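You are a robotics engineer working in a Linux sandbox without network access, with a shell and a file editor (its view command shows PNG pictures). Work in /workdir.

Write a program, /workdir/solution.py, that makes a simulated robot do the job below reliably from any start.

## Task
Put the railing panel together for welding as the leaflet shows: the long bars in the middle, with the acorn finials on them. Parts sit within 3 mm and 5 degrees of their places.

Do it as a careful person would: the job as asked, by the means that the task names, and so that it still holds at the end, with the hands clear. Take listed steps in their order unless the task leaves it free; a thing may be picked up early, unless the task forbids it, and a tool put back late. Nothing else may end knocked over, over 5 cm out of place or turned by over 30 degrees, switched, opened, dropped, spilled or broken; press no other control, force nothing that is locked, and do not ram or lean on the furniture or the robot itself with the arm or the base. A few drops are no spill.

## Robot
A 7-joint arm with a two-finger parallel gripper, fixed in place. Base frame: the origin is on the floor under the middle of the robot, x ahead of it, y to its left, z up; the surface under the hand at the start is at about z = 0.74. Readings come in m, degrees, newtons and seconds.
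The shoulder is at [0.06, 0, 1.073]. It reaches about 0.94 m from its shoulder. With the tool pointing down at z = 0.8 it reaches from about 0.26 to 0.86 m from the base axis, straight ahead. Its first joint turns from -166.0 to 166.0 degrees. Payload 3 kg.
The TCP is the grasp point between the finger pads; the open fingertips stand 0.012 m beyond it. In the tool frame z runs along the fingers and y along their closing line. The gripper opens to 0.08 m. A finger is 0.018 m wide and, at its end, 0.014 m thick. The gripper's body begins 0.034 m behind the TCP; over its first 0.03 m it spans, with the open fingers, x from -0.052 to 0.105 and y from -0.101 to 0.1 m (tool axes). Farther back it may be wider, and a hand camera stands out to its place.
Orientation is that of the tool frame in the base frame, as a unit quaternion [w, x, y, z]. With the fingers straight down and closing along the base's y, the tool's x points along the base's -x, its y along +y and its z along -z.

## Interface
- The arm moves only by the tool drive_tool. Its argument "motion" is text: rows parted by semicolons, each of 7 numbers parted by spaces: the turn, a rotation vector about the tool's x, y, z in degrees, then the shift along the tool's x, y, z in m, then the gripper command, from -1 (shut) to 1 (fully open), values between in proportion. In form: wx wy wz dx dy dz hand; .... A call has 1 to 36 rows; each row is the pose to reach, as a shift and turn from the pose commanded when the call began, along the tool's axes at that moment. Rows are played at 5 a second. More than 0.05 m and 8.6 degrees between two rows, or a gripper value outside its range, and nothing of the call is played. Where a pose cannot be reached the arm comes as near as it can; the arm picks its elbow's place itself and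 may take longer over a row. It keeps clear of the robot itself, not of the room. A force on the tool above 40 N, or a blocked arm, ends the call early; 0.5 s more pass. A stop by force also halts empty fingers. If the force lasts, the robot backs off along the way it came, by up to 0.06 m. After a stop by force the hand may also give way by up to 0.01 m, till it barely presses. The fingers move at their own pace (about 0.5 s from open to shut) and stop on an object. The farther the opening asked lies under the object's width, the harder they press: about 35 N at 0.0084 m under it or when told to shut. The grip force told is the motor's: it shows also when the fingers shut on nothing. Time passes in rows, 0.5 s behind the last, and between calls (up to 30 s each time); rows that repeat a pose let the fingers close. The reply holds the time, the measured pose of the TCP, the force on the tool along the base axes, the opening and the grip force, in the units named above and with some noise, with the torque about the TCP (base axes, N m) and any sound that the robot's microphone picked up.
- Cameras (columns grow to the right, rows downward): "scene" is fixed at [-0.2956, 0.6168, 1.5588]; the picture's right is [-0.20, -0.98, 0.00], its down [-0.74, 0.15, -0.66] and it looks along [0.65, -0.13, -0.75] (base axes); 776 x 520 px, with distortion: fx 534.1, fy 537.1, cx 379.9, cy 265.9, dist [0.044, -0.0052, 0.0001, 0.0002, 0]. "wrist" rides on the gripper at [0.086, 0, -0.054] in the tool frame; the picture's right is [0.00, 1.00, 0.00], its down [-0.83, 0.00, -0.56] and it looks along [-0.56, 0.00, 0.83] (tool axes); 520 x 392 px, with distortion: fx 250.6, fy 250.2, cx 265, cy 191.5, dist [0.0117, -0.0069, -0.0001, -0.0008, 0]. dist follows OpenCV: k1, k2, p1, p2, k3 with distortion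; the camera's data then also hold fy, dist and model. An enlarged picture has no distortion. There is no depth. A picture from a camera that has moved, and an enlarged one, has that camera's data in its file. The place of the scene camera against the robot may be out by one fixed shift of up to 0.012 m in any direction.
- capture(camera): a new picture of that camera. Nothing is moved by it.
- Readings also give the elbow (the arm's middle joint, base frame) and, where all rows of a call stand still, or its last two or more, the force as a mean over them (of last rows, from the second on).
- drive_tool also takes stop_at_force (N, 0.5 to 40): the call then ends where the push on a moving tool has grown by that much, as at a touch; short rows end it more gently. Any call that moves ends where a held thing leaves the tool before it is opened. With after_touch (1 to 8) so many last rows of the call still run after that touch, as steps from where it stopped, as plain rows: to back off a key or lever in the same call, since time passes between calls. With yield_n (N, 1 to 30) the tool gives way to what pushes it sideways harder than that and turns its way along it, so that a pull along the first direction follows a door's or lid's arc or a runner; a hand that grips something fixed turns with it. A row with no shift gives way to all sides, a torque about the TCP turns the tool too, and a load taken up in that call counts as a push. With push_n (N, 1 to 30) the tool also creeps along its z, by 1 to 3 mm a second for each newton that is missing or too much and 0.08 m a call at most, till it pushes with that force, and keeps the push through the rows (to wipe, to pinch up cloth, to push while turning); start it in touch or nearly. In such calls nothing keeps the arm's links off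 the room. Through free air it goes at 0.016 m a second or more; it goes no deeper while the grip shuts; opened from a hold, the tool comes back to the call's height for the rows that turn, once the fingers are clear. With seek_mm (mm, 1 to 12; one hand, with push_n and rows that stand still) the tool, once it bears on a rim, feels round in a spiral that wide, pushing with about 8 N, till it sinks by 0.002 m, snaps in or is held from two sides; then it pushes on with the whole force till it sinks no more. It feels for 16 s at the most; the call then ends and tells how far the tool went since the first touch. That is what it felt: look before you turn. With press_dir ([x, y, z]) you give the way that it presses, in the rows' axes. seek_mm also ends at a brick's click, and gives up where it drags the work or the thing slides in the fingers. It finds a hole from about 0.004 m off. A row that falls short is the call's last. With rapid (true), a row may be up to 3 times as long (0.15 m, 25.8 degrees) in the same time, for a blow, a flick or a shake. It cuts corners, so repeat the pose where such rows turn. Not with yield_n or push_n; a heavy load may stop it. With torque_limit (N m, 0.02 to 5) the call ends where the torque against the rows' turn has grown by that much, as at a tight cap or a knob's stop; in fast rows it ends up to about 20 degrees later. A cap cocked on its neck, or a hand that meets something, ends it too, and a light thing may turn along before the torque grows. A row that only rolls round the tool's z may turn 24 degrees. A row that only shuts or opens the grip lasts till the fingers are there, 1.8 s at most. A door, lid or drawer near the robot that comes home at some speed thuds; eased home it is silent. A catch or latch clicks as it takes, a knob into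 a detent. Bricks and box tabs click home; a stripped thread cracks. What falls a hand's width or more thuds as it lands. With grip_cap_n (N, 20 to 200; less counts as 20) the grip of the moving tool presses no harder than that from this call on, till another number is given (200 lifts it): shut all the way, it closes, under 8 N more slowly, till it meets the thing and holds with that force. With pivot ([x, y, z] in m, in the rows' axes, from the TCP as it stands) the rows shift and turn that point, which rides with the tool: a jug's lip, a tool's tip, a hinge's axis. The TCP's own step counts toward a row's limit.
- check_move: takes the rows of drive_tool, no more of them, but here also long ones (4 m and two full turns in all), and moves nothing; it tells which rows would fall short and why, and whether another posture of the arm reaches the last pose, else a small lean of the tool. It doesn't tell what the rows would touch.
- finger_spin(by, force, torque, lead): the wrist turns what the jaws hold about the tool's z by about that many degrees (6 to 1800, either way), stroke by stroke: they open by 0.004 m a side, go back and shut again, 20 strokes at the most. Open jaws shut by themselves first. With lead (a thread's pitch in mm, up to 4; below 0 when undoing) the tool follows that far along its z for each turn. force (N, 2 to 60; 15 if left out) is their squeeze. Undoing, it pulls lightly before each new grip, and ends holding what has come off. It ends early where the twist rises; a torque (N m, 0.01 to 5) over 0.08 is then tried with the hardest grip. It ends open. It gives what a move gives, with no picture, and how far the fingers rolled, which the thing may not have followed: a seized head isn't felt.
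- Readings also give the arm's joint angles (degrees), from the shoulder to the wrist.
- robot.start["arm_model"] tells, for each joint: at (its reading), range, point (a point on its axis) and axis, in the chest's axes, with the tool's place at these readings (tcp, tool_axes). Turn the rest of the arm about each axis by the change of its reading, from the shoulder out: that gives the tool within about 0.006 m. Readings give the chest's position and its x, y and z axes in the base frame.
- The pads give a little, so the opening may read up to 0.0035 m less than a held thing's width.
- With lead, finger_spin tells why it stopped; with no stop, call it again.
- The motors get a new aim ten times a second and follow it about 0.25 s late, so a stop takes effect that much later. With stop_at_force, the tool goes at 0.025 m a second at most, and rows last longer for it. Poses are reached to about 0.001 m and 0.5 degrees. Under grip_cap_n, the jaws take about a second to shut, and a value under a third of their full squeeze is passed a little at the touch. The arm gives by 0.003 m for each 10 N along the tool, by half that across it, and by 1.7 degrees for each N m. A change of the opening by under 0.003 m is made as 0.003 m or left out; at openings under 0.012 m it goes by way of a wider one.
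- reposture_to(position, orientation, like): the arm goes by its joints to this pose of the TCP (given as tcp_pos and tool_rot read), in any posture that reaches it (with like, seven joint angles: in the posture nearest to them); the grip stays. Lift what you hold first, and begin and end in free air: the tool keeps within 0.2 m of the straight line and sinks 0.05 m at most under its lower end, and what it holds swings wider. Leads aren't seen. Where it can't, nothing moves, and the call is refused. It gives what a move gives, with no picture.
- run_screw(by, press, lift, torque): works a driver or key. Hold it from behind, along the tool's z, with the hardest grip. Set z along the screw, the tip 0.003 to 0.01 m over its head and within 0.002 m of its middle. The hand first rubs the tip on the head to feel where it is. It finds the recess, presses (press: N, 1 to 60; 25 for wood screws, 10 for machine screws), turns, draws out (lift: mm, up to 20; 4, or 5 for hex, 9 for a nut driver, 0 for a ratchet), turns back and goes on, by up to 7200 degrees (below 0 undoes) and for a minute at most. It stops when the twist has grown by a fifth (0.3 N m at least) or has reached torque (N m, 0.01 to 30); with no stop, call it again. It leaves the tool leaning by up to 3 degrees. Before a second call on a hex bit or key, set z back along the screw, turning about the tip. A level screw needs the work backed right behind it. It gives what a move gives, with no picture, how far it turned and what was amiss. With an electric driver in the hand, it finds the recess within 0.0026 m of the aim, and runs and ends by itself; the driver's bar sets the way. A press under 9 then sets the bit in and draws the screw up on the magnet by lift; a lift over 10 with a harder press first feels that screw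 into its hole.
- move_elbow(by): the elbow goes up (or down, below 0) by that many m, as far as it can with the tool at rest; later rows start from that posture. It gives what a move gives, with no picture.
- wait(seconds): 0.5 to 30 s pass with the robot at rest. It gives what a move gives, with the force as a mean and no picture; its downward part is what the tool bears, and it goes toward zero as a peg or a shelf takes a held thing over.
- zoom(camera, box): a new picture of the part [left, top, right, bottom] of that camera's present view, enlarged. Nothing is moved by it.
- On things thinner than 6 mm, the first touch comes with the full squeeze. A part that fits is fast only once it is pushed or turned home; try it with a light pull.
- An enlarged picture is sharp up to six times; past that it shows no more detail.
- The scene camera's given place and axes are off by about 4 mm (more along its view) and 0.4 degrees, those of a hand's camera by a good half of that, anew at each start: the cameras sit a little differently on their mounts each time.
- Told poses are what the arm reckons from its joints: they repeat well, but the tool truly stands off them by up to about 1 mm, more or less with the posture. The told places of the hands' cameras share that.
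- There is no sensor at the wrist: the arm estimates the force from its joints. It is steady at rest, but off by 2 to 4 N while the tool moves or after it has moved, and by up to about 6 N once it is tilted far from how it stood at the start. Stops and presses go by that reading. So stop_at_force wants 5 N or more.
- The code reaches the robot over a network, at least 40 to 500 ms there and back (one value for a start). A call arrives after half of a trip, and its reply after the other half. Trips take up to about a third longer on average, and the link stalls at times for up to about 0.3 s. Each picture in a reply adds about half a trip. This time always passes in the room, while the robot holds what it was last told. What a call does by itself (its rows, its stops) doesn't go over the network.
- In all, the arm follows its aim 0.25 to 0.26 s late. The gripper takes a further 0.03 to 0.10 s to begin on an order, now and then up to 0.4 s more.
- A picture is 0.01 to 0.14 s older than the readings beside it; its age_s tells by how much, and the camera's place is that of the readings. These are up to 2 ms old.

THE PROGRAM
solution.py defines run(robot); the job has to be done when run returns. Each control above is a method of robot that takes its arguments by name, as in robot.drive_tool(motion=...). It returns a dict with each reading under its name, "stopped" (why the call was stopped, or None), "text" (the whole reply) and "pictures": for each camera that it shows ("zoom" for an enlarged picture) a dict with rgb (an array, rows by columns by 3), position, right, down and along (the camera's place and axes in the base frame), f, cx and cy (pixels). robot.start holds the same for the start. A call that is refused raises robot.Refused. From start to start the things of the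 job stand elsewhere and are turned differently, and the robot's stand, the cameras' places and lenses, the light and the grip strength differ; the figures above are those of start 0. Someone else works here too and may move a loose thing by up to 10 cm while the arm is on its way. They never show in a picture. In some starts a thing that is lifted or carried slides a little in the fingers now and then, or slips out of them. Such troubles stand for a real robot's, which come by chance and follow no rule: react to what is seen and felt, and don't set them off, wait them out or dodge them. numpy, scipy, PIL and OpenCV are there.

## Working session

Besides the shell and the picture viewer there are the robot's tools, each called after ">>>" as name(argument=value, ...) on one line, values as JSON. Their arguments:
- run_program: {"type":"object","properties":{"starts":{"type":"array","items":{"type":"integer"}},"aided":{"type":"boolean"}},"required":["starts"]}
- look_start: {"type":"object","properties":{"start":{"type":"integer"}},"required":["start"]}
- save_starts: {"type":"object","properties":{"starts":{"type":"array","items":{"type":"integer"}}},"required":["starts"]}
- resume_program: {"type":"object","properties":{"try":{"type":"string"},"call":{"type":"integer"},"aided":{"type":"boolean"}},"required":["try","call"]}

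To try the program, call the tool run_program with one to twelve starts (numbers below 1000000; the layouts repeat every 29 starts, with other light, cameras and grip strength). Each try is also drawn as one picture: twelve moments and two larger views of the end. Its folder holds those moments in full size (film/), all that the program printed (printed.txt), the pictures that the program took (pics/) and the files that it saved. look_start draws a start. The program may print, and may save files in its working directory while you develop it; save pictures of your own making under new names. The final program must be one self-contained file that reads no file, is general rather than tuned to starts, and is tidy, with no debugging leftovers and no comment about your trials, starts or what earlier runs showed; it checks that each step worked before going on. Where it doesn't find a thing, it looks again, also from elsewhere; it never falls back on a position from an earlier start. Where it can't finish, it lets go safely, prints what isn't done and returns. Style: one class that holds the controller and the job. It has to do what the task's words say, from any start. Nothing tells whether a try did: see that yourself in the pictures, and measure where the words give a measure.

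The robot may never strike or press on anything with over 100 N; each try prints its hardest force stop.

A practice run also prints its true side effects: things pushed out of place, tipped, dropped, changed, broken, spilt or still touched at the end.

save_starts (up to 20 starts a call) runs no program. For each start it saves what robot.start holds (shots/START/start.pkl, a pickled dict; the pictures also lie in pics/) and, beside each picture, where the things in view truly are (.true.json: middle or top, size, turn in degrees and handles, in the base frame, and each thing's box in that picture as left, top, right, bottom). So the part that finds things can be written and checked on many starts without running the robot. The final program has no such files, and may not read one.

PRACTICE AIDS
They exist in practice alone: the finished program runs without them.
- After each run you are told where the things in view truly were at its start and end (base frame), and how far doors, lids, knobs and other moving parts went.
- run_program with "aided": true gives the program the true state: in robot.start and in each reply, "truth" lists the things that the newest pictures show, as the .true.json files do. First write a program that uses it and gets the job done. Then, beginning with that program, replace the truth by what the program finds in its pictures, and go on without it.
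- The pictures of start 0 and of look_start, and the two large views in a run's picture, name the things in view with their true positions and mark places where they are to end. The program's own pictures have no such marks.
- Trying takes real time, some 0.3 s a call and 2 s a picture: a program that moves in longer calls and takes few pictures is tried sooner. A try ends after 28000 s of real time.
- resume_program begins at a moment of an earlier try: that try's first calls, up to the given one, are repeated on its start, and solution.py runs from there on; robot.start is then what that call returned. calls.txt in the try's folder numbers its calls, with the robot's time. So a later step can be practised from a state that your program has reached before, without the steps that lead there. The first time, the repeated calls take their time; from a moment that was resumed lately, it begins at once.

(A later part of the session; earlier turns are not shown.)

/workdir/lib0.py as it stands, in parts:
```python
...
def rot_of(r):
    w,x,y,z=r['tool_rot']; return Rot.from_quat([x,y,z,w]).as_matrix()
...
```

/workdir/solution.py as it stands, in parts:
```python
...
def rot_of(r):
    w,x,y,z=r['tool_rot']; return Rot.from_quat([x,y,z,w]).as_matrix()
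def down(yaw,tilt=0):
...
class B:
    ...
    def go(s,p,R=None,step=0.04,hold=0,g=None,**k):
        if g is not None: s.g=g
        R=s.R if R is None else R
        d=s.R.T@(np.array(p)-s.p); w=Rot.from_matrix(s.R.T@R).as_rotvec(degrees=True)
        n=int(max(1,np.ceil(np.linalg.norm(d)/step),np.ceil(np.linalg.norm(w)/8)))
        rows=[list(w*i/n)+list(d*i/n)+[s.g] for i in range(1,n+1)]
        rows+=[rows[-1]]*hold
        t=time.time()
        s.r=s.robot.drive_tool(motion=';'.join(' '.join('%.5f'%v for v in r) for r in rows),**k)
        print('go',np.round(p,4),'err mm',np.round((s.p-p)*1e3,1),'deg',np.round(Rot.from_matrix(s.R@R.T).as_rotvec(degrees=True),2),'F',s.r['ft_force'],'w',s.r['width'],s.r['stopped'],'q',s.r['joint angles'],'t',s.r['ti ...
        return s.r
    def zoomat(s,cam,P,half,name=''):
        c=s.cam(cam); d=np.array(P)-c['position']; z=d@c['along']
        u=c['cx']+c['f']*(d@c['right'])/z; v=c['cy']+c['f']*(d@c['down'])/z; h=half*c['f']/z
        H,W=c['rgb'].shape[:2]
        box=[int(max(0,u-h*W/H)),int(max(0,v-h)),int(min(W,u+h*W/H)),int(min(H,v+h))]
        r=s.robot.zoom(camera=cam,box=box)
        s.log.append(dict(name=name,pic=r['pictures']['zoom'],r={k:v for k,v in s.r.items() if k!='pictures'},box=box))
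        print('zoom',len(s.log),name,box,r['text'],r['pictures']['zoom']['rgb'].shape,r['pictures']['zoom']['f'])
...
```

View /workdir/v/a.png

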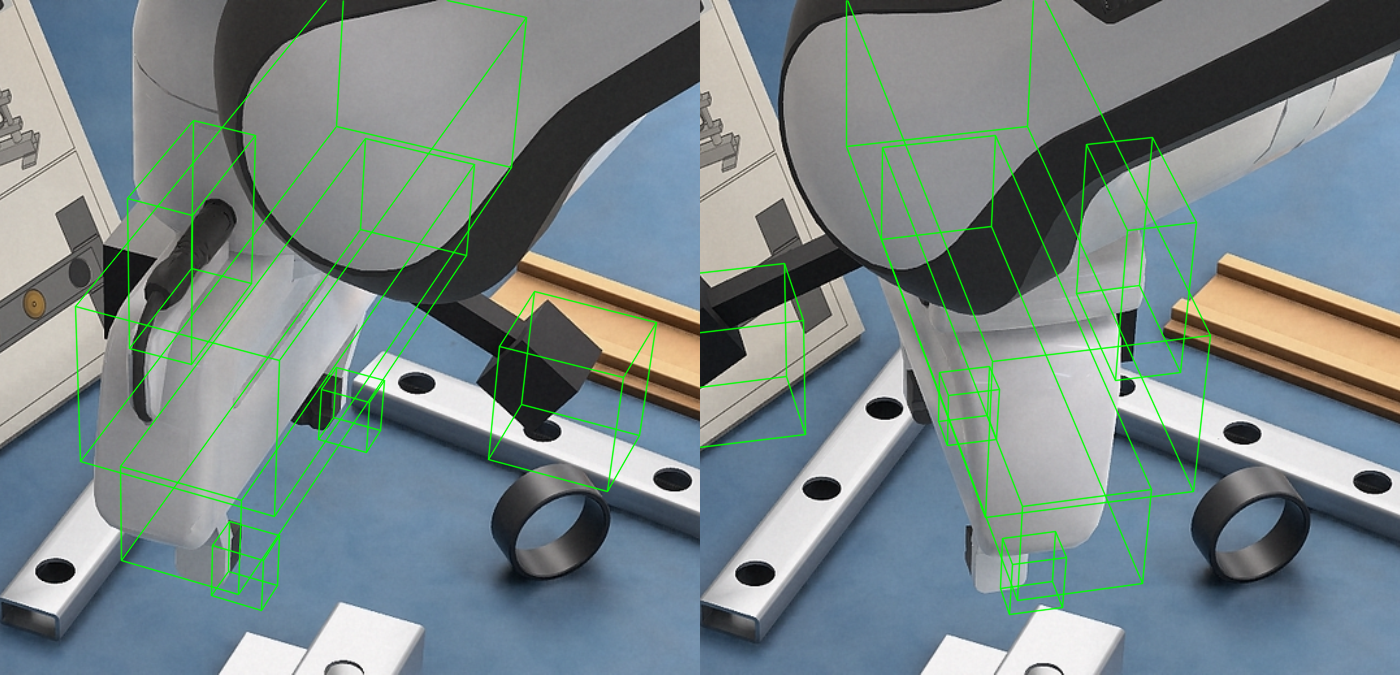

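```bash
cd /workdir; df -h . | tail -1; mkdir -p src; cat > src/geo.py <<'E'
import itertools

import cv2
import numpy as np
from scipy import ndimage
from scipy.optimize import least_squares
from scipy.spatial.transform import Rotation

UP = np.array([0.0, 0.0, 1.0])
SHOULDER = np.array([0.06, 0.0, 1.073])
UPPER_ARM, FOREARM, WRIST_OFFSET, WRIST_TO_TCP = 0.3266, 0.3928, 0.088, 0.207


def unit(v):
    return v / np.maximum(np.linalg.norm(v, axis=-1, keepdims=True), 1e-12)


def turn(vector):
    """Rotation matrix of a rotation vector in radians."""
    return cv2.Rodrigues(np.asarray(vector, float))[0]


def turn_vector(matrix):
    return Rotation.from_matrix(matrix).as_rotvec()


def level(heading):
    """Level unit vector at a heading in degrees."""
    return np.array([np.cos(np.radians(heading)), np.sin(np.radians(heading)), 0.0])


def heading_of(v):
    return float(np.degrees(np.arctan2(v[1], v[0])))


def wrap(angle, period=360.0):
    return (angle + period / 2) % period - period / 2


def pointing(heading, pitch=0.0, roll=0.0):
    """Tool axes with the camera side toward `heading`; a positive pitch swings the fingertips that way."""
    x = level(heading)
    straight = np.column_stack([x, np.cross(-UP, x), -UP])
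    return straight @ turn([np.radians(roll), 0, 0]) @ turn([0, np.radians(pitch), 0])


def bearing(p):
    return heading_of(p - SHOULDER)


def posture(p, axes):
    """Elbow, wrist, wrist axis, stretch and last joint angle of the elbow-up arm at a tool pose."""
    z = axes[:, 2]
    back = p - WRIST_TO_TCP * z
    forearm = level(bearing(back)) - 0.3 * UP
    for _ in range(4):
        offset = unit(forearm - (forearm @ z) * z)
        wrist = back - WRIST_OFFSET * offset
        stretch = np.linalg.norm(wrist - SHOULDER)
        out = (wrist - SHOULDER) / stretch
        over = unit(UP - out[2] * out)
        span = min(stretch, UPPER_ARM + FOREARM)
        along = (UPPER_ARM ** 2 - FOREARM ** 2 + span ** 2) / (2 * span)
        elbow = SHOULDER + along * out + np.sqrt(max(UPPER_ARM ** 2 - along ** 2, 0.0)) * over
        link = unit(wrist - elbow)
        forearm = 0.978 * link - 0.21 * unit(UP - link[2] * link)
    last = wrap(np.degrees(np.arctan2(offset @ axes[:, 1], -offset @ axes[:, 0])) + 45) - 45
    return elbow, wrist, np.cross(z, offset), stretch, last
E
cat > t1.py <<'E'
exec(open('src/geo.py').read())
import pickle
from lib0 import rot_of
L=pickle.load(open('runs/003_start0/log.pkl','rb'))
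for l in L[::2]:
    r=l['r'];e,w,a,s,q=posture(np.array(r['tcp_pos']),rot_of(r));print(np.round(e,3),r['elbow'],round(s,3),round(q,1),r['joint angles'])
E
python3 t1.py
```

```text
/dev/vda        252G  1.4G   80G   2% /
[ 0.049 -0.01   1.399] [0.0491, -0.0102, 1.399] 0.398 43.5 [43.4, -17.3, 0.0, 140.3, 0.0, 57.0, 43.4]
[0.173 0.111 1.359] [0.174, 0.1101, 1.3591] 0.503 44.5 [43.3, 14.4, 1.3, 118.5, -0.4, 47.1, 44.8]
[0.173 0.111 1.359] [0.18, 0.1038, 1.3581] 0.502 -9.5 [36.9, 14.5, 7.9, 118.6, -2.7, 47.1, -7.6]
[0.173 0.111 1.359] [0.1721, 0.112, 1.3589] 0.502 80.7 [45.7, 14.3, -1.2, 118.7, 0.3, 46.9, 80.4]
[0.173 0.111 1.359] [0.1129, 0.173, 1.3451] 0.502 134.4 [93.9, 22.7, -52.0, 117.8, 23.4, 50.2, 118.6]
[0.212 0.149 1.32 ] [0.1801, 0.1819, 1.3171] 0.496 -9.6 [63.6, 27.7, -18.9, 119.7, 15.2, 35.0, -19.9]
[0.117 0.222 1.306] [0.0868, 0.23, 1.3039] 0.609 55.4 [89.1, 30.8, -16.5, 91.3, 9.6, 59.4, 49.8]
[0.235 0.07  1.339] [0.213, 0.1299, 1.3309] 0.556 1.4 [54.7, 25.2, -36.6, 105.3, 17.9, 55.7, -10.0]
[0.305 0.073 1.277] [0.271, 0.1771, 1.249] 0.581 61.8 [51.0, 45.6, -40.0, 97.6, 36.2, 50.6, 40.6]
```

```bash
cd /workdir; cat > src/rec.py <<'E'


# ---- development only ----
import pickle, time, traceback
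class Recorder:
    def __init__(s, robot):
        s._r = robot; s.start = robot.start; s.Refused = robot.Refused; s.log = []; s.last = robot.start; s.tag = ''; s.truth = {}
        s._keep('start', {}, robot.start)
    def _keep(s, name, k, r):
        pics = {c: {a: b for a, b in p.items() if a != 'rgb'} for c, p in r.get('pictures', {}).items()}
        for c, p in r.get('pictures', {}).items():
            pics[c]['file'] = 'p%03d_%s.png' % (len(s.log), c)
        if 'tcp_pos' in r: s.last = r
        s.log.append(dict(name=name, args=k, tag=s.tag, pics=pics, reply={a: b for a, b in r.items() if a != 'pictures'},
                          tcp=s.last['tcp_pos'], rot=s.last['tool_rot'], width=s.last['width']))
    def __getattr__(s, name):
        f = getattr(s._r, name)
        def call(**k):
            r = f(**k); s._keep(name, k, r); return r
        return call
    def save(s):
        pickle.dump(s.log, open('log.pkl', 'wb'))
E
cat > src/exp1.py <<'E'

class X:
    def __init__(s, robot):
        s.robot=robot; s.take(robot.start); s.cp,s.cR=s.p.copy(),s.R.copy(); s.open=0.08; s.things=[]
    def take(s,r):
        s.r=r; s.p=np.array(r['tcp_pos']); w,x,y,z=r['tool_rot']; s.R=Rotation.from_quat([x,y,z,w]).as_matrix()
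    def play(s,poses,**k):
        for i in range(0,len(poses),20):
            part=poses[i:i+20]
            rows=[[*np.degrees(turn_vector(s.cR.T@R)),*(s.cR.T@(p-s.cp)),s.open/0.04-1] for p,R in part]
            s.take(s.robot.drive_tool(motion='; '.join(' '.join('%.5f'%v for v in r) for r in rows),**k))
            s.cp,s.cR=part[-1][0].copy(),part[-1][1].copy()
            e=(s.p-s.cp)*1e3
            print('%3d'%(len(s.robot.log)-1),s.robot.tag,np.round(s.p,4),'e',np.round(e,1),np.round(np.degrees(turn_vector(s.R@s.cR.T)),2),'F',s.r['ft_force'],'w',s.r['width'],s.r['finger_force'],'q3',s.r['joint angles'][2],s.r['stopped'] or '',[l for l in s.r['text'].split('\n') if 'sound' in l or 'heard' in l] or '')
            if s.r['stopped'] or np.linalg.norm(e)>8:
                s.cp,s.cR=s.p.copy(),s.R.copy(); return False
        return True
    def line(s,p,R=None,step=0.03,hold=0,**k):
        R=s.cR if R is None else R; p=np.array(p,float); w=turn_vector(s.cR.T@R)
        n=int(max(1,np.ceil(np.linalg.norm(p-s.cp)/step),np.ceil(np.degrees(np.linalg.norm(w))/8)))
        return s.play([(s.cp+(p-s.cp)*i/n,s.cR@turn(w*i/n)) for i in range(1,n+1)]+[(p,R)]*hold,**k)
    def travel(s,p,h,pitch=0):
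        a0=bearing(s.cp);a1=bearing(p);r0=np.hypot(*(s.cp-SHOULDER)[:2]);r1=np.hypot(*(p-SHOULDER)[:2])
        y=s.cR[:,1];h0=heading_of(y)+90;p0=np.degrees(np.arcsin(s.cR[:,2]@level(h0)))
        rel0=wrap(h0-a0-225);rel1=wrap(h-a1-225)
        n=int(max(1,np.ceil(np.linalg.norm(p-s.cp)/0.035),np.ceil((abs(rel1-rel0+a1-a0)+abs(pitch-p0))/8)))
        out=[]
        for i in range(1,n+1):
            t=i/n;a=a0+(a1-a0)*t;q=SHOULDER+level(a)*(r0+(r1-r0)*t);q[2]=s.cp[2]+(p[2]-s.cp[2])*t
            out.append((q,pointing(a+225+rel0+(rel1-rel0)*t,p0+(pitch-p0)*t)))
        s.play(out+[out[-1]])
    def grip(s,w,**k):
        s.open=w; s.play([(s.cp,s.cR)],**k)
    def shot(s,P=None,half=0.05,cam='wrist'):
        c=s.robot.start['pictures'][cam]
        if P is None: r=s.robot.capture(camera=cam)
        else:
            if cam=='wrist':
                pos=s.p+s.R@[.0855,0,-.054];A=s.R@np.array([[0,1,0],[-.827,0,-.562],[-.562,0,.827]]).T
            else: pos=c['position'];A=np.array([c['right'],c['down'],c['along']]).T
            d=(P-pos)@A;u=c['cx']+c['f']*d[0]/d[2];v=c['cy']+c['f']*d[1]/d[2];h=half*c['f']/d[2];H,W=c['rgb'].shape[:2]
            r=s.robot.zoom(camera=cam,box=[int(max(0,u-h*W/H)),int(max(0,v-h)),int(min(W,u+h*W/H)),int(min(H,v+h))])
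        for t in r.get('truth',[]):
            s.things=[o for o in s.things if o['name']!=t['name'] or np.linalg.norm(np.subtract(o['centre'],t['centre']))>0.005]+[t]
        return r
    def survey(s):
        s.things=list(s.robot.start.get('truth',[]))
        mid=bearing(np.mean([t['centre'] for t in s.things if t['name'] in('railing base','drilled rail','long round bar')],0))
        s.robot.tag='survey'
        s.line([*s.cp[:2],1.08])
        for a in np.arange(mid-55,mid+66,22):
            p=SHOULDER+level(a)*0.58;p[2]=1.07
            s.travel(p,a+270,22); s.shot()
E
cat > src/exp1b.py <<'E'
def job(robot):
    s=X(robot); s.survey()
    get=lambda n:[t for t in s.things if n in t['name']]
    print([(t['name'],t['centre'],t['yaw']) for t in s.things if 'ring' in t['name']])
    b=get('base')[0];bc=np.array(b['centre']);bc[2]=0;yaw=b['yaw'];u=level(yaw)
    holes=[bc+u*k*0.0665 for k in(-1.5,-.5,.5,1.5)]
    def near(h,period,p): return bearing(p)+225+wrap(h-bearing(p)-225,period)
    def pick(t,z,h,w,H=1.0):
        c=np.array(t['centre']);c[2]=0
        s.travel(c+UP*max(H,0.97),h); s.open=w
        s.line(c+UP*(z+0.07),hold=1); s.shot(np.array(t['centre'])+UP*max(0,t['size'][2]/2-0.02),0.035 if 'rail' not in t['name'] else 0.09)
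        s.line(c+UP*z,hold=2); s.grip(0.0); s.line(c+UP*H); 
    def show(P,half):
        r=s.shot(P,half)
        print([(t['name'],t['centre'],t['yaw'],t['tilt']) for t in r['truth'] if np.linalg.norm((np.array(t['centre'])-bc)[:2])<0.12])
    for t,k in zip(get('long')+get('short'),(1,2,0,3)):
        robot.tag='bar%d'%k; L=t['size'][2]; 
        pick(t,0.744+L-0.006,near(t['yaw']+90,180,np.array(t['centre'])),0.04,1.12)
        h=near(yaw+90,180,holes[k]) if k in(1,2) else yaw+(180 if k==0 else 0)
        s.travel(holes[k]+UP*1.12,h); s.line(holes[k]+UP*(0.776+L-0.006+0.005),hold=2)
        s.shot(s.p,0.025); show(holes[k]+UP*0.78,0.025)
        s.line(holes[k]+UP*(0.742+L-0.006),step=0.005,stop_at_force=8); s.grip(0.04); s.line(holes[k]+UP*1.0); show(holes[k]+UP*(0.748+L),0.03)
    tops=[.9,.928,.928,.9]
    for t,k in zip(get('sleeve'),(1,2,0,3)):
        robot.tag='sleeve%d'%k
        pick(t,0.757,bearing(np.array(t['centre']))+180,0.05)
        h=near(yaw+90,180,holes[k]) if k in(1,2) else yaw+(180 if k==0 else 0)
        s.travel(holes[k]+UP*1.0,h); s.line(holes[k]+UP*(tops[k]+0.017+0.008),hold=2); s.shot(s.p+UP*-0.015,0.035)
        s.line(holes[k]+UP*0.898,step=0.005,stop_at_force=8); s.grip(0.04); s.line(holes[k]+UP*1.0); show(holes[k]+UP*.8,0.06)
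    def rail(t):
        pick(t,0.754,near(t['yaw'],180,np.array(t['centre'])),0.06)
        s.travel(bc+UP*1.0,near(yaw,180,bc)); s.line(bc+UP*(0.928+0.014+0.006),hold=2); s.shot(); s.shot(bc+UP*.9,0.1,'scene')
        s.line(bc+UP*0.898,step=0.005,stop_at_force=8); s.shot(bc+UP*.9,0.1,'scene'); s.grip(0.05); s.line(bc+UP*1.0); show(bc+UP*.8,0.1); s.shot(bc+UP*.85,0.1,'scene')
    robot.tag='rail0'; rail(get('drilled')[0])
    for t,k in zip(get('tube ring'),(-1,0,1)):
        robot.tag='ring%d'%k; c=bc+u*k*0.0665
        pick(t,0.790,near(t['yaw'],180,np.array(t['centre'])),0.05)
        s.travel(c+UP*1.02,near(yaw,180,c)); s.line(c+UP*0.99,hold=2); s.shot(s.p+UP*-0.025,0.04)
        s.line(c+UP*0.898,step=0.005,stop_at_force=8); s.shot(bc+UP*.87,0.08,'scene'); s.grip(0.03); s.line(c+UP*1.0); show(bc+UP*.8,0.1)
    robot.tag='rail1'; rail(get('drilled')[1])
    for t,k in zip(get('ball')+get('acorn'),(0,3,1,2)):
        robot.tag='finial%d'%k
        pick(t,0.758,bearing(np.array(t['centre']))+180,0.05,1.02)
        s.travel(holes[k]+UP*1.02,near(yaw+90,180,holes[k])); s.line(holes[k]+UP*(tops[k]+0.018+0.008),hold=2); s.shot(s.p,0.04)
        s.line(holes[k]+UP*(tops[k]-0.01),step=0.005,stop_at_force=8); s.grip(0.045); s.line(holes[k]+UP*1.02); show(holes[k]+UP*tops[k],0.05)
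    s.shot(bc+UP*.85,0.12,'scene')
def run(robot):
    robot=Recorder(robot)
    try: job(robot)
    except Exception: traceback.print_exc(file=__import__('sys').stdout)
    robot.save(); print('\n'*1, '.'*1500)
E
cat src/geo.py src/rec.py src/exp1.py src/exp1b.py | sed "s/print('\\\\n'\*1, '.'\*1500)/pass/" > solution.py
```

```text
(no output)
```

>>> run_program(starts=[14], aided=true)

```text
start 14: the program ran to its end; ended at 372 s after 237 calls; force stops 2, the hardest at 42 N; side effects: none; picture: runs/004_start14/film.png
truly, at the start (base frame, m): railing base middle [0.441, -0.142, 0.758], turned 34.0 degrees; short round bar middle [0.435, 0.355, 0.82], turned -90.0 degrees; spacer sleeve middle [0.354, 0.238, 0.752], turned 147.0 degrees; ball finial middle [0.555, 0.151, 0.763], turned 171.0 degrees; long round bar middle [0.585, 0.355, 0.834], turned -90.0 degrees; spacer sleeve middle [0.371, 0.401, 0.752], turned -138.0 degrees; acorn finial middle [0.431, 0.212, 0.764], turned 101.0 degrees; long round bar middle [0.485, 0.355, 0.834], turned -90.0 degrees; spacer sleeve middle [0.496, 0.098, 0.752], turned -9.0 degrees; acorn finial middle [0.633, 0.015, 0.764], turned 3.0 degrees; short round bar middle [0.535, 0.355, 0.82], turned -90.0 degrees; spacer sleeve middle [0.332, 0.328, 0.752], turned -178.0 degrees; ball finial middle [0.639, -0.065, 0.763], turned -176.0 degrees; drilled rail middle [0.682, -0.241, 0.747], turned -93.0 degrees; drilled rail middle [0.414, -0.314, 0.747], turned 175.0 degrees; tube ring middle [0.435, -0.517, 0.764], turned -136.0 degrees
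truly, at the end (base frame, m): railing base middle [0.441, -0.142, 0.758], turned 34.0 degrees; short round bar middle [0.359, -0.198, 0.824], turned -56.0 degrees; spacer sleeve middle [0.413, -0.161, 0.788], turned 51.0 degrees; ball finial middle [0.359, -0.199, 0.909], turned 98.0 degrees; long round bar middle [0.413, -0.161, 0.838], turned -146.0 degrees; spacer sleeve middle [0.469, -0.124, 0.788], turned 113.0 degrees; acorn finial middle [0.413, -0.162, 0.938], turned 15.0 degrees; long round bar middle [0.468, -0.124, 0.838], turned -146.0 degrees; spacer sleeve middle [0.36, -0.198, 0.788], turned -4.0 degrees; acorn finial middle [0.468, -0.123, 0.938], turned -54.0 degrees; short round bar middle [0.522, -0.087, 0.824], turned 123.0 degrees; spacer sleeve middle [0.346, 0.32, 0.753], turned -129.0 degrees; ball finial middle [0.618, -0.095, 0.753], turned 139.0 degrees; drilled rail middle [0.441, -0.143, 0.808], turned -146.0 degrees; drilled rail middle [0.414, -0.314, 0.747], turned 175.0 degrees; tube ring middle [0.44, -0.14, 0.84], turned 32.0 degrees
1, 0.788], 51.0, 0), ('ball finial', [0.359, -0.199, 0.909], 98.0, 0), ('long round bar', [0.413, -0.161, 0.838], -146.0, 0), ('spacer sleeve', [0.469, -0.124, 0.788], 113.0, 0), ('acorn finial', [0.413, -0.162, 0.938], 15.0, 0), ('long round bar', [0.468, -0.124, 0.838], -146.0, 0), ('spacer sleeve', [0.36, -0.198, 0.788], -4.0, 0), ('short round bar', [0.522, -0.087, 0.824], 123.0, 0), ('drilled rail', [0.441, -0.143, 0.808], -146.0, 0), ('tube ring', [0.44, -0.14, 0.84], 32.0, 0)]
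224 finial2 [0.6339 0.0148 1.0193] e [ 0.9 -0.2 -0.7] [-0.12  0.23 -0.24] F [-1.1, 0.1, -1.0] w 0.0454 0.1 q3 -87.0  
225 finial2 [0.6332 0.0148 0.8273] e [ 0.2 -0.2 -0.7] [-0.    0.23 -0.35] F [1.0, -0.1, -0.9] w 0.0504 0.1 q3 -64.5  
227 finial2 [0.6332 0.0149 0.758 ] e [ 0.2 -0.1  0. ] [-0.12  0.11 -0.35] F [-1.0, 1.0, -1.3] w 0.0504 0.1 q3 -56.8  
228 finial2 [0.6334 0.0143 0.757 ] e [ 0.4 -0.7 -1. ] [-0.12  0.23 -0.35] F [-1.7, 0.4, -0.9] w 0.0236 31.0 q3 -56.6  
229 finial2 [0.6336 0.0148 1.02  ] e [ 0.6 -0.2  0. ] [-0.12  0.23 -0.24] F [0.2, 0.6, -1.8] w 0.0236 31.2 q3 -87.0  
230 finial2 [ 0.4685 -0.1234  1.0197] e [-0.1  0.  -0.3] [ 0.01  0.26 -0.46] F [-0.3, 0.3, -1.4] w 0.0236 30.8 q3 -110.9  
231 finial2 [ 0.4689 -0.1233  0.9541] e [0.3 0.1 0.1] [-0.15  0.21 -0.46] F [0.2, 0.3, -1.4] w 0.0236 31.6 q3 -101.0  
233 finial2 [ 0.4684 -0.1231  0.9302] e [-0.2  0.3 12.2] [-0.15  0.21 -0.46] F [-0.8, 0.0, -0.3] w 0.0236 30.9 q3 -96.8 stopped in row 7: the force on the tool changed by as much as was asked; the commanded pose now lies on the row's line, as far along as the tool got 
234 finial2 [ 0.4684 -0.123   0.9302] e [0.  0.1 0. ] [0. 0. 0.] F [-0.7, 0.1, 0.2] w 0.0447 0.1 q3 -96.8  
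235 finial2 [ 0.469  -0.1238  1.0201] e [ 0.4 -0.4  0.1] [-0.05 -0.1   0.1 ] F [-1.1, 0.6, 0.0] w 0.0447 0.1 q3 -111.1  
[('railing base', [0.441, -0.142, 0.758], 34.0, 0), ('short round bar', [0.359, -0.198, 0.824], -56.0, 0), ('spacer sleeve', [0.413, -0.161, 0.788], 51.0, 0), ('ball finial', [0.359, -0.199, 0.909], 98.0, 0), ('long round bar', [0.413, -0.161, 0.838], -146.0, 0), ('spacer sleeve', [0.469, -0.124, 0.788], 113.0, 0), ('acorn finial', [0.413, -0.162, 0.938], 15.0, 0), ('long round bar', [0.468, -0.124, 0.838], -146.0, 0), ('spacer sleeve', [0.36, -0.198, 0.788], -4.0, 0), ('acorn finial', [0.468, -0.123, 0.938], -54.0, 0), ('short round bar', [0.522, -0.087, 0.824], 123.0, 0), ('drilled rail', [0.441, -0.143, 0.808], -146.0, 0), ('tube ring', [0.44, -0.14, 0.84], 32.0, 0)]
```

```bash
cd /workdir; sed 's/stopped in row \([0-9]*\): the force on the tool changed by as much as was asked; the commanded pose now lies on the row.s line, as far along as the tool got/TOUCH/' runs/004_start14/printed.txt | grep -v "^\[('railing" | sed 's/  */ /g' | awk 'NR<=10 || /bar1|bar3|sleeve1|sleeve3|rail|ring|finial3|TOUCH|stopped/' | cut -c1-260
```

```text
 1 survey [ 0.4232 -0.036 1.0808] e [-0.5 -0.2 0.8] [ 0. -0.11 0. ] F [-0.8, -1.2, -0.8] w 0.08 0.0 q3 -1.5 
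 2 survey [ 0.395 -0.4735 1.0701] e [-0.3 -0.3 0.1] [0.08 0.17 0.11] F [-0.2, -0.9, -2.0] w 0.08 0.0 q3 -27.8 
 4 survey [ 0.5479 -0.3131 1.0702] e [-0.3 0. 0.2] [-0.25 0.07 -0.05] F [-0.2, -0.4, -0.1] w 0.08 0.1 q3 -16.7 
 6 survey [ 0.6301 -0.1071 1.07 ] e [0.1 0.4 0. ] [ 0.09 0.23 -0.03] F [-1.5, 0.3, 0.1] w 0.08 0.0 q3 -5.5 
 8 survey [0.6286 0.1142 1.0701] e [-0.1 0.3 0.1] [-0.29 0.02 -0.01] F [0.0, -0.9, -0.8] w 0.08 0.0 q3 5.6 
 10 survey [0.5446 0.3185 1.0698] e [-0. -0.1 -0.2] [-0.13 0.04 -0.18] F [-1.1, 0.0, 1.3] w 0.08 0.1 q3 16.7 
 12 survey [0.3903 0.4766 1.0704] e [ 0.3 -0.4 0.4] [ 0.05 -0.12 0.08] F [-0.8, -1.4, 1.9] w 0.08 0.1 q3 27.7 
[('tube ring', [0.585, -0.509, 0.764], 10.0), ('tube ring', [0.435, -0.517, 0.764], -136.0)]
 14 bar1 [0.577 0.3628 1.1184] e [0.4 0.1 0.8] [ 0.17 0.11 -0.38] F [0.3, -0.6, -1.3] w 0.08 0.1 q3 9.2 
 15 bar1 [0.5845 0.3553 1.1199] e [-0.5 0.3 -0.1] [ 0.11 0.23 -0.11] F [-1.4, 1.0, -0.9] w 0.08 0.0 q3 8.3 
 16 bar1 [0.5855 0.3546 0.9882] e [ 0.5 -0.4 0.2] [ 0.11 0.23 -0.11] F [-0.8, -0.7, -1.5] w 0.04 0.1 q3 8.0 
 18 bar1 [0.5851 0.3545 0.9179] e [ 0.1 -0.5 -0.1] [ 0.11 0.23 -0.11] F [-0.7, -0.7, -1.3] w 0.04 0.1 q3 7.6 
 19 bar1 [0.5852 0.3545 0.918 ] e [ 0.2 -0.5 0. ] [ 0.11 0.23 -0.11] F [-0.7, -0.6, -1.1] w 0.0155 31.0 q3 7.6 
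 20 bar1 [0.5856 0.3551 1.1197] e [ 0.6 0.1 -0.3] [ 0. 0.34 -0.11] F [0.3, -0.9, -2.0] w 0.0155 30.8 q3 8.7 
 21 bar1 [ 0.4134 -0.1608 1.1202] e [-0. -0.2 0.2] [ 0.05 0.1 -0.05] F [-0.2, -2.3, -2.2] w 0.0155 31.3 q3 -17.5 
 22 bar1 [ 0.4136 -0.1608 0.9549] e [ 0.2 -0.2 -0.1] [ 0.05 0.1 -0.05] F [-0.1, -0.8, -2.2] w 0.0155 31.2 q3 -21.1 
 25 bar1 [ 0.414 -0.1605 0.9223] e [0.6 0.1 6.3] [ 0. 0. -0.05] F [0.7, -0.3, 0.0] w 0.0155 30.5 q3 -21.8 TOUCH 
 26 bar1 [ 0.414 -0.1605 0.9223] e [0. 0. 0.] [0. 0. 0.] F [0.6, -0.1, -0.9] w 0.0405 0.1 q3 -21.8 
 27 bar1 [ 0.4124 -0.1607 1.0008] e [-1. -0.1 0.8] [-0.05 -0.1 0. ] F [1.0, -1.0, -2.5] w 0.0405 0.0 q3 -19.2 
 39 bar2 [ 0.4682 -0.1234 0.9225] e [-0.4 0. 6.5] [0.05 0.1 0.05] F [-0.9, -1.4, 0.5] w 0.0155 31.3 q3 -17.1 TOUCH 
 53 bar0 [ 0.358 -0.1981 0.8939] e [-0.3 -0.3 5.9] [-0.19 -0.18 -0.06] F [1.0, -1.5, -1.1] w 0.0155 31.6 q3 -45.0 TOUCH 
 57 bar3 [0.535 0.355 1.1212] e [ 0. -0. 1.2] [0.23 0.11 0.11] F [-1.5, -0.1, 0.3] w 0.0404 0.0 q3 3.5 
 58 bar3 [0.5347 0.3547 0.9612] e [-0.3 -0.3 1.2] [0.23 0.23 0.11] F [-0.3, -0.3, -2.1] w 0.0404 0.1 q3 0.2 
 60 bar3 [0.5342 0.3545 0.891 ] e [-0.8 -0.5 1. ] [0.23 0.23 0.11] F [0.8, 0.1, -0.4] w 0.0404 0.0 q3 0.4 
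 61 bar3 [0.5343 0.3545 0.8911] e [-0.7 -0.5 1.1] [0.23 0.11 0.11] F [0.8, 0.0, -0.3] w 0.0154 30.9 q3 0.4 
 62 bar3 [0.5345 0.3542 1.1208] e [-0.5 -0.8 0.8] [0.11 0.23 0.11] F [-1.1, -0.5, -1.9] w 0.0154 31.3 q3 1.3 
 63 bar3 [0.5626 0.0149 1.1199] e [-0.3 -0.3 -0.1] [ 0.11 -0.02 -0.08] F [1.1, 0.7, -2.7] w 0.0154 31.1 q3 -16.2 
 64 bar3 [ 0.5242 -0.0867 1.1197] e [ 0.5 -0.5 -0.3] [-0.07 0.22 -0.06] F [0.9, 0.8, -1.8] w 0.0154 30.1 q3 -51.0 
 65 bar3 [ 0.524 -0.0865 0.9271] e [ 0.3 -0.3 0.1] [ 0.04 0.25 -0.17] F [-1.5, 0.1, -0.6] w 0.0154 31.3 q3 -92.0 
 68 bar3 [ 0.5239 -0.0863 0.8954] e [ 0.2 -0.1 7.4] [-0.03 0.11 -0.06] F [0.4, -0.8, -0.6] w 0.0154 31.4 q3 -100.3 TOUCH 
 69 bar3 [ 0.5238 -0.0865 0.8954] e [-0.1 -0.2 0. ] [ 0.11 0.03 -0.11] F [0.1, -1.2, -0.9] w 0.0404 0.1 q3 -100.2 
 70 bar3 [ 0.523 -0.0862 1.0002] e [-0.7 0. 0.2] [ 0.14 -0.08 -0.11] F [-0.1, -0.5, -1.4] w 0.0404 0.0 q3 -75.9 
 72 sleeve1 [0.3779 0.2189 1.0008] e [-0.9 -0.1 0.8] [-0. -0.25 -0.28] F [1.9, -0.4, -1.4] w 0.0404 0.1 q3 -18.3 
 73 sleeve1 [0.3533 0.2378 1.0008] e [-0.7 -0.2 0.8] [0.18 0.18 0.02] F [0.6, -1.5, 0.9] w 0.0404 0.0 q3 -12.7 
 74 sleeve1 [0.3531 0.2383 0.828 ] e [-0.9 0.3 1. ] [0.11 0.04 0.02] F [-0.4, -0.7, -0.7] w 0.0504 0.1 q3 -12.7 
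 76 sleeve1 [0.3527 0.2377 0.7581] e [-1.3 -0.3 1.1] [0.11 0.04 0.02] F [0.1, -0.2, -0.7] w 0.0504 0.1 q3 -3.7 
 77 sleeve1 [0.3526 0.2377 0.758 ] e [-1.4 -0.3 1. ] [0.11 0.04 0.02] F [0.2, -0.4, -0.8] w 0.024 30.9 q3 -3.7 
 78 sleeve1 [0.3529 0.2378 1.0016] e [-1.1 -0.2 1.6] [0.11 0.04 0.02] F [-0.4, -0.1, -0.9] w 0.024 31.0 q3 -17.0 
 79 sleeve1 [ 0.413 -0.1611 1. ] e [-0.4 -0.5 0. ] [0.21 0.15 0.05] F [-0.4, 0.0, -1.0] w 0.024 30.6 q3 -35.0 
 80 sleeve1 [ 0.4132 -0.1612 0.9528] e [-0.2 -0.6 -0.2] [0.21 0.15 0.05] F [0.4, -0.4, -2.1] w 0.024 30.8 q3 -37.6 
 82 sleeve1 [ 0.4133 -0.1606 0.8979] e [-0.1 -0. -0.1] [0.21 0.15 0.05] F [-0.3, -0.4, -0.8] w 0.024 31.2 q3 -40.8 
 83 sleeve1 [ 0.4133 -0.1606 0.898 ] e [-0.1 -0. 0. ] [0.21 0.15 0.05] F [-0.4, -0.4, -0.3] w 0.04 0.1 q3 -40.8 ['heard: thud']
 84 sleeve1 [ 0.4134 -0.1605 1. ] e [-0. 0.1 0. ] [0.21 0.15 0.05] F [0.4, -1.0, -1.6] w 0.04 0.0 q3 -35.2 
112 sleeve3 [0.3312 0.3275 1.0017] e [-0.8 -0.5 1.7] [ 0.31 0.15 -0.02] F [1.0, -0.7, -1.2] w 0.0403 0.0 q3 -14.6 
113 sleeve3 [0.3315 0.3277 0.8283] e [-0.5 -0.3 1.3] [ 0.31 0.15 -0.17] F [-0.1, -0.8, -0.8] w 0.0503 0.1 q3 -12.3 
115 sleeve3 [0.3312 0.328 0.7582] e [-0.8 0. 1.2] [ 0.31 0.15 -0.17] F [-0.8, -1.1, -0.6] w 0.0503 0.1 q3 -6.6 
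116 sleeve3 [0.3311 0.328 0.7583] e [-0.9 0. 1.3] [ 0.31 0.15 -0.02] F [-1.0, -0.9, -0.6] w 0.024 31.0 q3 -6.6 
117 sleeve3 [0.3303 0.327 1.0015] e [-1.7 -1. 1.5] [ 0.31 0.15 -0.17] F [-0.4, 1.8, -2.0] w 0.024 31.4 q3 -17.8 
118 sleeve3 [0.3871 0.2814 1.0016] e [-138.2 343.8 1.6] [-3.0000e-02 1.4000e-01 -1.2944e+02] F [-1.2, 1.5, -1.2] w 0.0 23.9 q3 -26.2 stopped in row 4: the held thing left the tool; the commanded pose is now the measured one ['heard: thud']
119 sleeve3 [ 0.524 -0.0864 0.9247] e [ 0.3 -0.2 -0.3] [-0.02 -0.16 -0.16] F [-0.8, 1.6, -0.2] w 0.0 24.7 q3 -61.8 
121 sleeve3 [ 0.5245 -0.0865 0.9127] e [ 0.8 -0.3 14.7] [-0.02 -0.16 -0.16] F [-0.9, -0.5, 2.3] w 0.0 24.4 q3 -64.1 TOUCH 
122 sleeve3 [ 0.5244 -0.0863 0.9126] e [-0.1 0.2 -0.1] [0. 0. 0.] F [-1.1, -0.6, 0.7] w 0.04 0.0 q3 -64.1 
123 sleeve3 [ 0.5231 -0.0865 1.0002] e [-0.6 -0.3 0.2] [0. 0. 0.] F [-0.1, 0.9, -1.7] w 0.04 0.0 q3 -59.7 
125 rail0 [ 0.6818 -0.2405 0.9987] e [-0.2 0.5 -1.3] [-0.07 0.25 0.25] F [1.3, 0.2, -1.0] w 0.04 0.1 q3 -52.3 
126 rail0 [ 0.682 -0.2405 0.8232] e [ 0. 0.5 -0.8] [-0.07 0.25 0.25] F [-0.3, -1.4, -0.9] w 0.06 0.0 q3 -42.1 
128 rail0 [ 0.6817 -0.2402 0.7535] e [-0.3 0.8 -0.5] [-0.08 0.08 0.25] F [-0.1, 0.5, -0.3] w 0.06 0.0 q3 -37.4 
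129 rail0 [ 0.6816 -0.2401 0.7535] e [-0.4 0.9 -0.5] [-0.08 0.08 0.08] F [-0.3, 0.3, -0.1] w 0.0299 30.8 q3 -37.4 
130 rail0 [ 0.6816 -0.2399 0.999 ] e [-0.4 1.1 -1. ] [-0.07 0.25 0.25] F [-1.0, -0.6, -5.4] w 0.0299 30.9 q3 -52.7 
131 rail0 [ 0.4416 -0.1418 1.0001] e [0.6 0.2 0.1] [0.11 0.03 0.55] F [1.2, -1.1, -2.7] w 0.0299 30.9 q3 -120.5 
132 rail0 [ 0.4412 -0.1417 0.948 ] e [ 0.2 0.3 -0. ] [0. 0. 0.55] F [0.1, 1.7, -3.0] w 0.0299 30.4 q3 -112.9 
135 rail0 [ 0.4404 -0.1418 0.8978] e [-0.6 0.2 -0.2] [ 0.11 0.03 -0.03] F [-0.8, -0.3, -2.8] w 0.0299 30.4 q3 -100.2 
137 rail0 [ 0.4404 -0.1418 0.898 ] e [-0.6 0.2 0. ] [ 0.11 0.03 -0.03] F [-0.7, -0.5, -0.3] w 0.0499 0.1 q3 -100.2 
138 rail0 [ 0.4408 -0.1417 1.0011] e [-0.2 0.3 1.1] [ 0.03 -0.11 -0.03] F [1.0, 0.4, -1.1] w 0.0499 0.1 q3 -120.7 
141 ring-1 [ 0.4359 -0.5175 0.999 ] e [ 0.9 -0.5 -1. ] [0.11 0.04 0.16] F [0.7, 0.0, 0.1] w 0.0499 0.0 q3 -122.7 
142 ring-1 [ 0.4359 -0.5172 0.8594] e [ 0.9 -0.2 -0.6] [0.11 0.04 0.16] F [1.2, -0.6, -0.5] w 0.0499 0.1 q3 -132.1 
144 ring-1 [ 0.4352 -0.517 0.7895] e [ 0.2 0. -0.5] [0.11 0.04 0.16] F [-1.0, 1.1, 0.2] w 0.0499 0.0 q3 -138.1 
145 ring-1 [ 0.4352 -0.5171 0.7897] e [ 0.2 -0.1 -0.3] [0.11 0.04 0.16] F [-0.6, 0.8, 0.3] w 0.0197 31.4 q3 -138.1 
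146 ring-1 [ 0.4353 -0.5172 0.9992] e [ 0.3 -0.2 -0.8] [0.17 0.19 0.16] F [-0.3, -0.2, -2.1] w 0.0197 31.3 q3 -122.4 
147 ring-1 [ 0.3862 -0.1794 1.0196] e [ 0.3 -0.2 -0.4] [0.08 0.14 0.3 ] F [0.1, 0.7, -1.9] w 0.0197 31.1 q3 -127.2 
148 ring-1 [ 0.3855 -0.1796 0.9897] e [-0.4 -0.4 -0.3] [0.04 0.25 0.3 ] F [-0.3, 0.2, -2.1] w 0.0197 30.7 q3 -123.5 
150 ring-1 [ 0.3858 -0.1795 0.8983] e [-0.1 -0.3 0.3] [0.04 0.25 0.3 ] F [0.0, -0.5, 1.2] w 0.0197 30.5 q3 -107.5 
152 ring-1 [ 0.3856 -0.1796 0.8983] e [-0.3 -0.4 0.3] [0.04 0.25 0.3 ] F [-0.3, -0.4, 2.1] w 0.0297 0.1 q3 -107.5 
153 ring-1 [ 0.3859 -0.1793 1.0002] e [ 0. -0.1 0.2] [0.08 0.14 0.3 ] F [-0.1, -0.2, -1.2] w 0.0297 0.0 q3 -124.8 
155 ring0 [ 0.586 -0.5091 0.9986] e [ 1. -0.1 -1.4] [0.09 0.24 0.44] F [-0.3, 0.9, -2.0] w 0.0297 0.0 q3 -53.5 
156 ring0 [ 0.5855 -0.5087 0.8592] e [ 0.5 0.3 -0.8] [0.09 0.24 0.44] F [0.2, -0.1, -0.9] w 0.0497 0.1 q3 -49.0 
158 ring0 [ 0.5854 -0.5087 0.789 ] e [ 0.4 0.3 -1. ] [0.09 0.24 0.44] F [0.6, 1.4, 0.3] w 0.0497 0.2 q3 -44.5 
159 ring0 [ 0.5854 -0.5086 0.7891] e [ 0.4 0.4 -0.9] [0.09 0.24 0.44] F [0.6, 1.5, 0.2] w 0.0196 30.9 q3 -44.5 
160 ring0 [ 0.5855 -0.5084 0.9989] e [ 0.5 0.6 -1.1] [0.09 0.24 0.44] F [-0.3, -1.4, -2.2] w 0.0196 31.4 q3 -54.6 
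161 ring0 [ 0.4406 -0.1415 1.0194] e [-0.4 0.5 -0.6] [ 0.22 0.07 -0.03] F [-2.1, -0.5, -1.9] w 0.0196 30.8 q3 -123.5 
162 ring0 [ 0.4409 -0.1417 0.99 ] e [-0.1 0.3 0. ] [ 0.11 0.03 -0.03] F [-0.1, 0.2, -0.5] w 0.0196 31.0 q3 -119.5 
164 ring0 [ 0.441 -0.1422 0.8978] e [ 0. -0.2 -0.2] [ 0.11 0.03 -0.03] F [-1.5, 0.4, -1.5] w 0.0196 30.7 q3 -100.8 
166 ring0 [ 0.441 -0.1421 0.8979] e [ 0. -0.1 -0.1] [ 0.11 0.03 -0.03] F [-1.5, 0.4, -1.0] w 0.0296 0.1 q3 -100.8 
167 ring0 [ 0.4409 -0.142 0.9999] e [-0.1 0. -0.1] [ 0.11 0.03 -0.03] F [-1.3, -0.1, -0.8] w 0.0296 0.0 q3 -121.0 
169 rail1 [ 0.44 -0.1426 1. ] e [ 0. -0.6 0. ] [ 0.11 0.03 -0.03] F [-0.8, 0.1, -0.6] w 0.0296 0.0 q3 -121.1 
170 rail1 [ 0.4409 -0.1431 0.8832] e [ 0.9 -1.1 59.2] [ 0.14 -0.08 -0.03] F [-1.2, -0.4, 4.2] w 0.0596 0.0 q3 -94.7 stopped in row 6: the force on the tool passed its limit at 40 N (the readings are from after the stop); the commanded pose is now the measured 
172 rail1 [ 0.4437 -0.1451 0.883 ] e [ 3.7 -3.1 129. ] [ 0.05 -0.94 -0. ] F [-0.3, 1.3, 1.6] w 0.0596 0.0 q3 -93.9 stopped in row 2: the force on the tool passed its limit at 42 N (the readings are from after the stop); the commanded pose is now the measured o
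173 rail1 [ 0.4438 -0.1452 0.8831] e [ 0.1 -0.1 0.1] [0. 0. 0.] F [-0.1, 1.1, -0.1] w 0.0 24.3 q3 -93.9 
174 rail1 [ 0.4406 -0.1418 1.0001] e [0.6 0.2 0.1] [-0.08 -0.14 -0. ] F [-0.8, 0.0, -1.3] w 0.0 24.4 q3 -121.9 
175 rail1 [ 0.4409 -0.1419 0.9998] e [-0.1 0.1 -0.2] [-0.22 -0.07 -0.03] F [-0.6, 0.5, -1.2] w 0.0 24.0 q3 -121.2 
176 rail1 [ 0.4412 -0.1421 0.9482] e [ 0.2 -0.1 0.2] [-0.14 0.08 -0.03] F [0.0, 0.2, -0.7] w 0.0 24.3 q3 -113.5 
179 rail1 [ 0.4413 -0.1419 0.8978] e [ 0.3 0.1 -0.2] [-0.14 0.08 -0.03] F [-0.3, 0.9, 0.7] w 0.0 24.0 q3 -100.7 
181 rail1 [ 0.4411 -0.1418 0.8978] e [ 0.1 0.2 -0.2] [-0.14 0.08 -0.03] F [-0.4, 0.9, 0.7] w 0.0497 0.1 q3 -100.8 
182 rail1 [ 0.4418 -0.1416 1.0002] e [0.8 0.4 0.2] [-0.22 -0.07 -0.03] F [-0.8, 0.8, -2.1] w 0.0497 0.0 q3 -121.1 
194 finial0 [ 0.3588 -0.1982 0.9017] e [ 0.5 -0.4 11.7] [ 0. 0. -0.05] F [1.0, 0.8, 0.4] w 0.0236 31.5 q3 -104.0 TOUCH 
198 finial3 [ 0.6392 -0.0641 1.0192] e [ 0.2 0.9 -0.8] [-0.09 0.46 0.22] F [-1.5, -0.2, -0.8] w 0.0445 0.0 q3 -79.7 
199 finial3 [ 0.6387 -0.0649 0.8266] e [-0.3 0.1 -1.4] [-0.09 0.46 0.22] F [0.6, 0.3, -0.3] w 0.0496 0.2 q3 -57.1 
201 finial3 [ 0.6384 -0.0647 0.7574] e [-0.6 0.3 -0.6] [-0.18 0.81 -0.02] F [1.2, 1.4, 0.7] w 0.0496 0.0 q3 -49.7 
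202 finial3 [ 0.6382 -0.0642 0.7574] e [-0.8 0.8 -0.6] [ 0.04 0.8 -0.13] F [1.1, 0.1, 0.0] w 0.0233 30.8 q3 -49.6 
203 finial3 [ 0.6383 -0.0642 0.8686] e [ -0.7 0.8 -151.4] [0.12 0.11 0.1 ] F [-1.3, 0.5, -0.7] w 0.0 23.7 q3 -61.4 stopped in row 4: the held thing left the tool; the commanded pose is now the measured one 
204 finial3 [ 0.5236 -0.086 1.0201] e [-0.1 0.2 0.1] [-0.11 -0.2 -0.05] F [1.6, -0.5, -1.6] w 0.0 24.3 q3 -120.4 
205 finial3 [ 0.5233 -0.0861 0.9257] e [-0.4 0.1 -0.3] [ 0. 0. -0.05] F [-1.0, 0.8, 0.2] w 0.0 24.1 q3 -107.2 
207 finial3 [ 0.5242 -0.0862 0.9125] e [ 0.5 0. 22.5] [ 0. 0. -0.05] F [-0.6, 0.0, 1.5] w 0.0 23.8 q3 -109.8 TOUCH 
208 finial3 [ 0.5237 -0.0867 0.9127] e [-0.5 -0.5 0.2] [-0.1 0.05 0. ] F [-0.2, 0.1, 0.2] w 0.0445 0.0 q3 -109.5 
209 finial3 [ 0.5229 -0.086 1.0208] e [-0.8 0.2 0.8] [-0.05 -0.1 0. ] F [-1.1, -0.5, -1.1] w 0.0445 0.1 q3 -117.9 
220 finial1 [ 0.4128 -0.1611 0.9308] e [-0.6 -0.5 12.8] [-0.05 -0.1 0.31] F [-0.6, 1.9, 0.4] w 0.0234 31.2 q3 -102.1 TOUCH 
233 finial2 [ 0.4684 -0.1231 0.9302] e [-0.2 0.3 12.2] [-0.15 0.21 -0.46] F [-0.8, 0.0, -0.3] w 0.0236 30.9 q3 -96.8 TOUCH 
```

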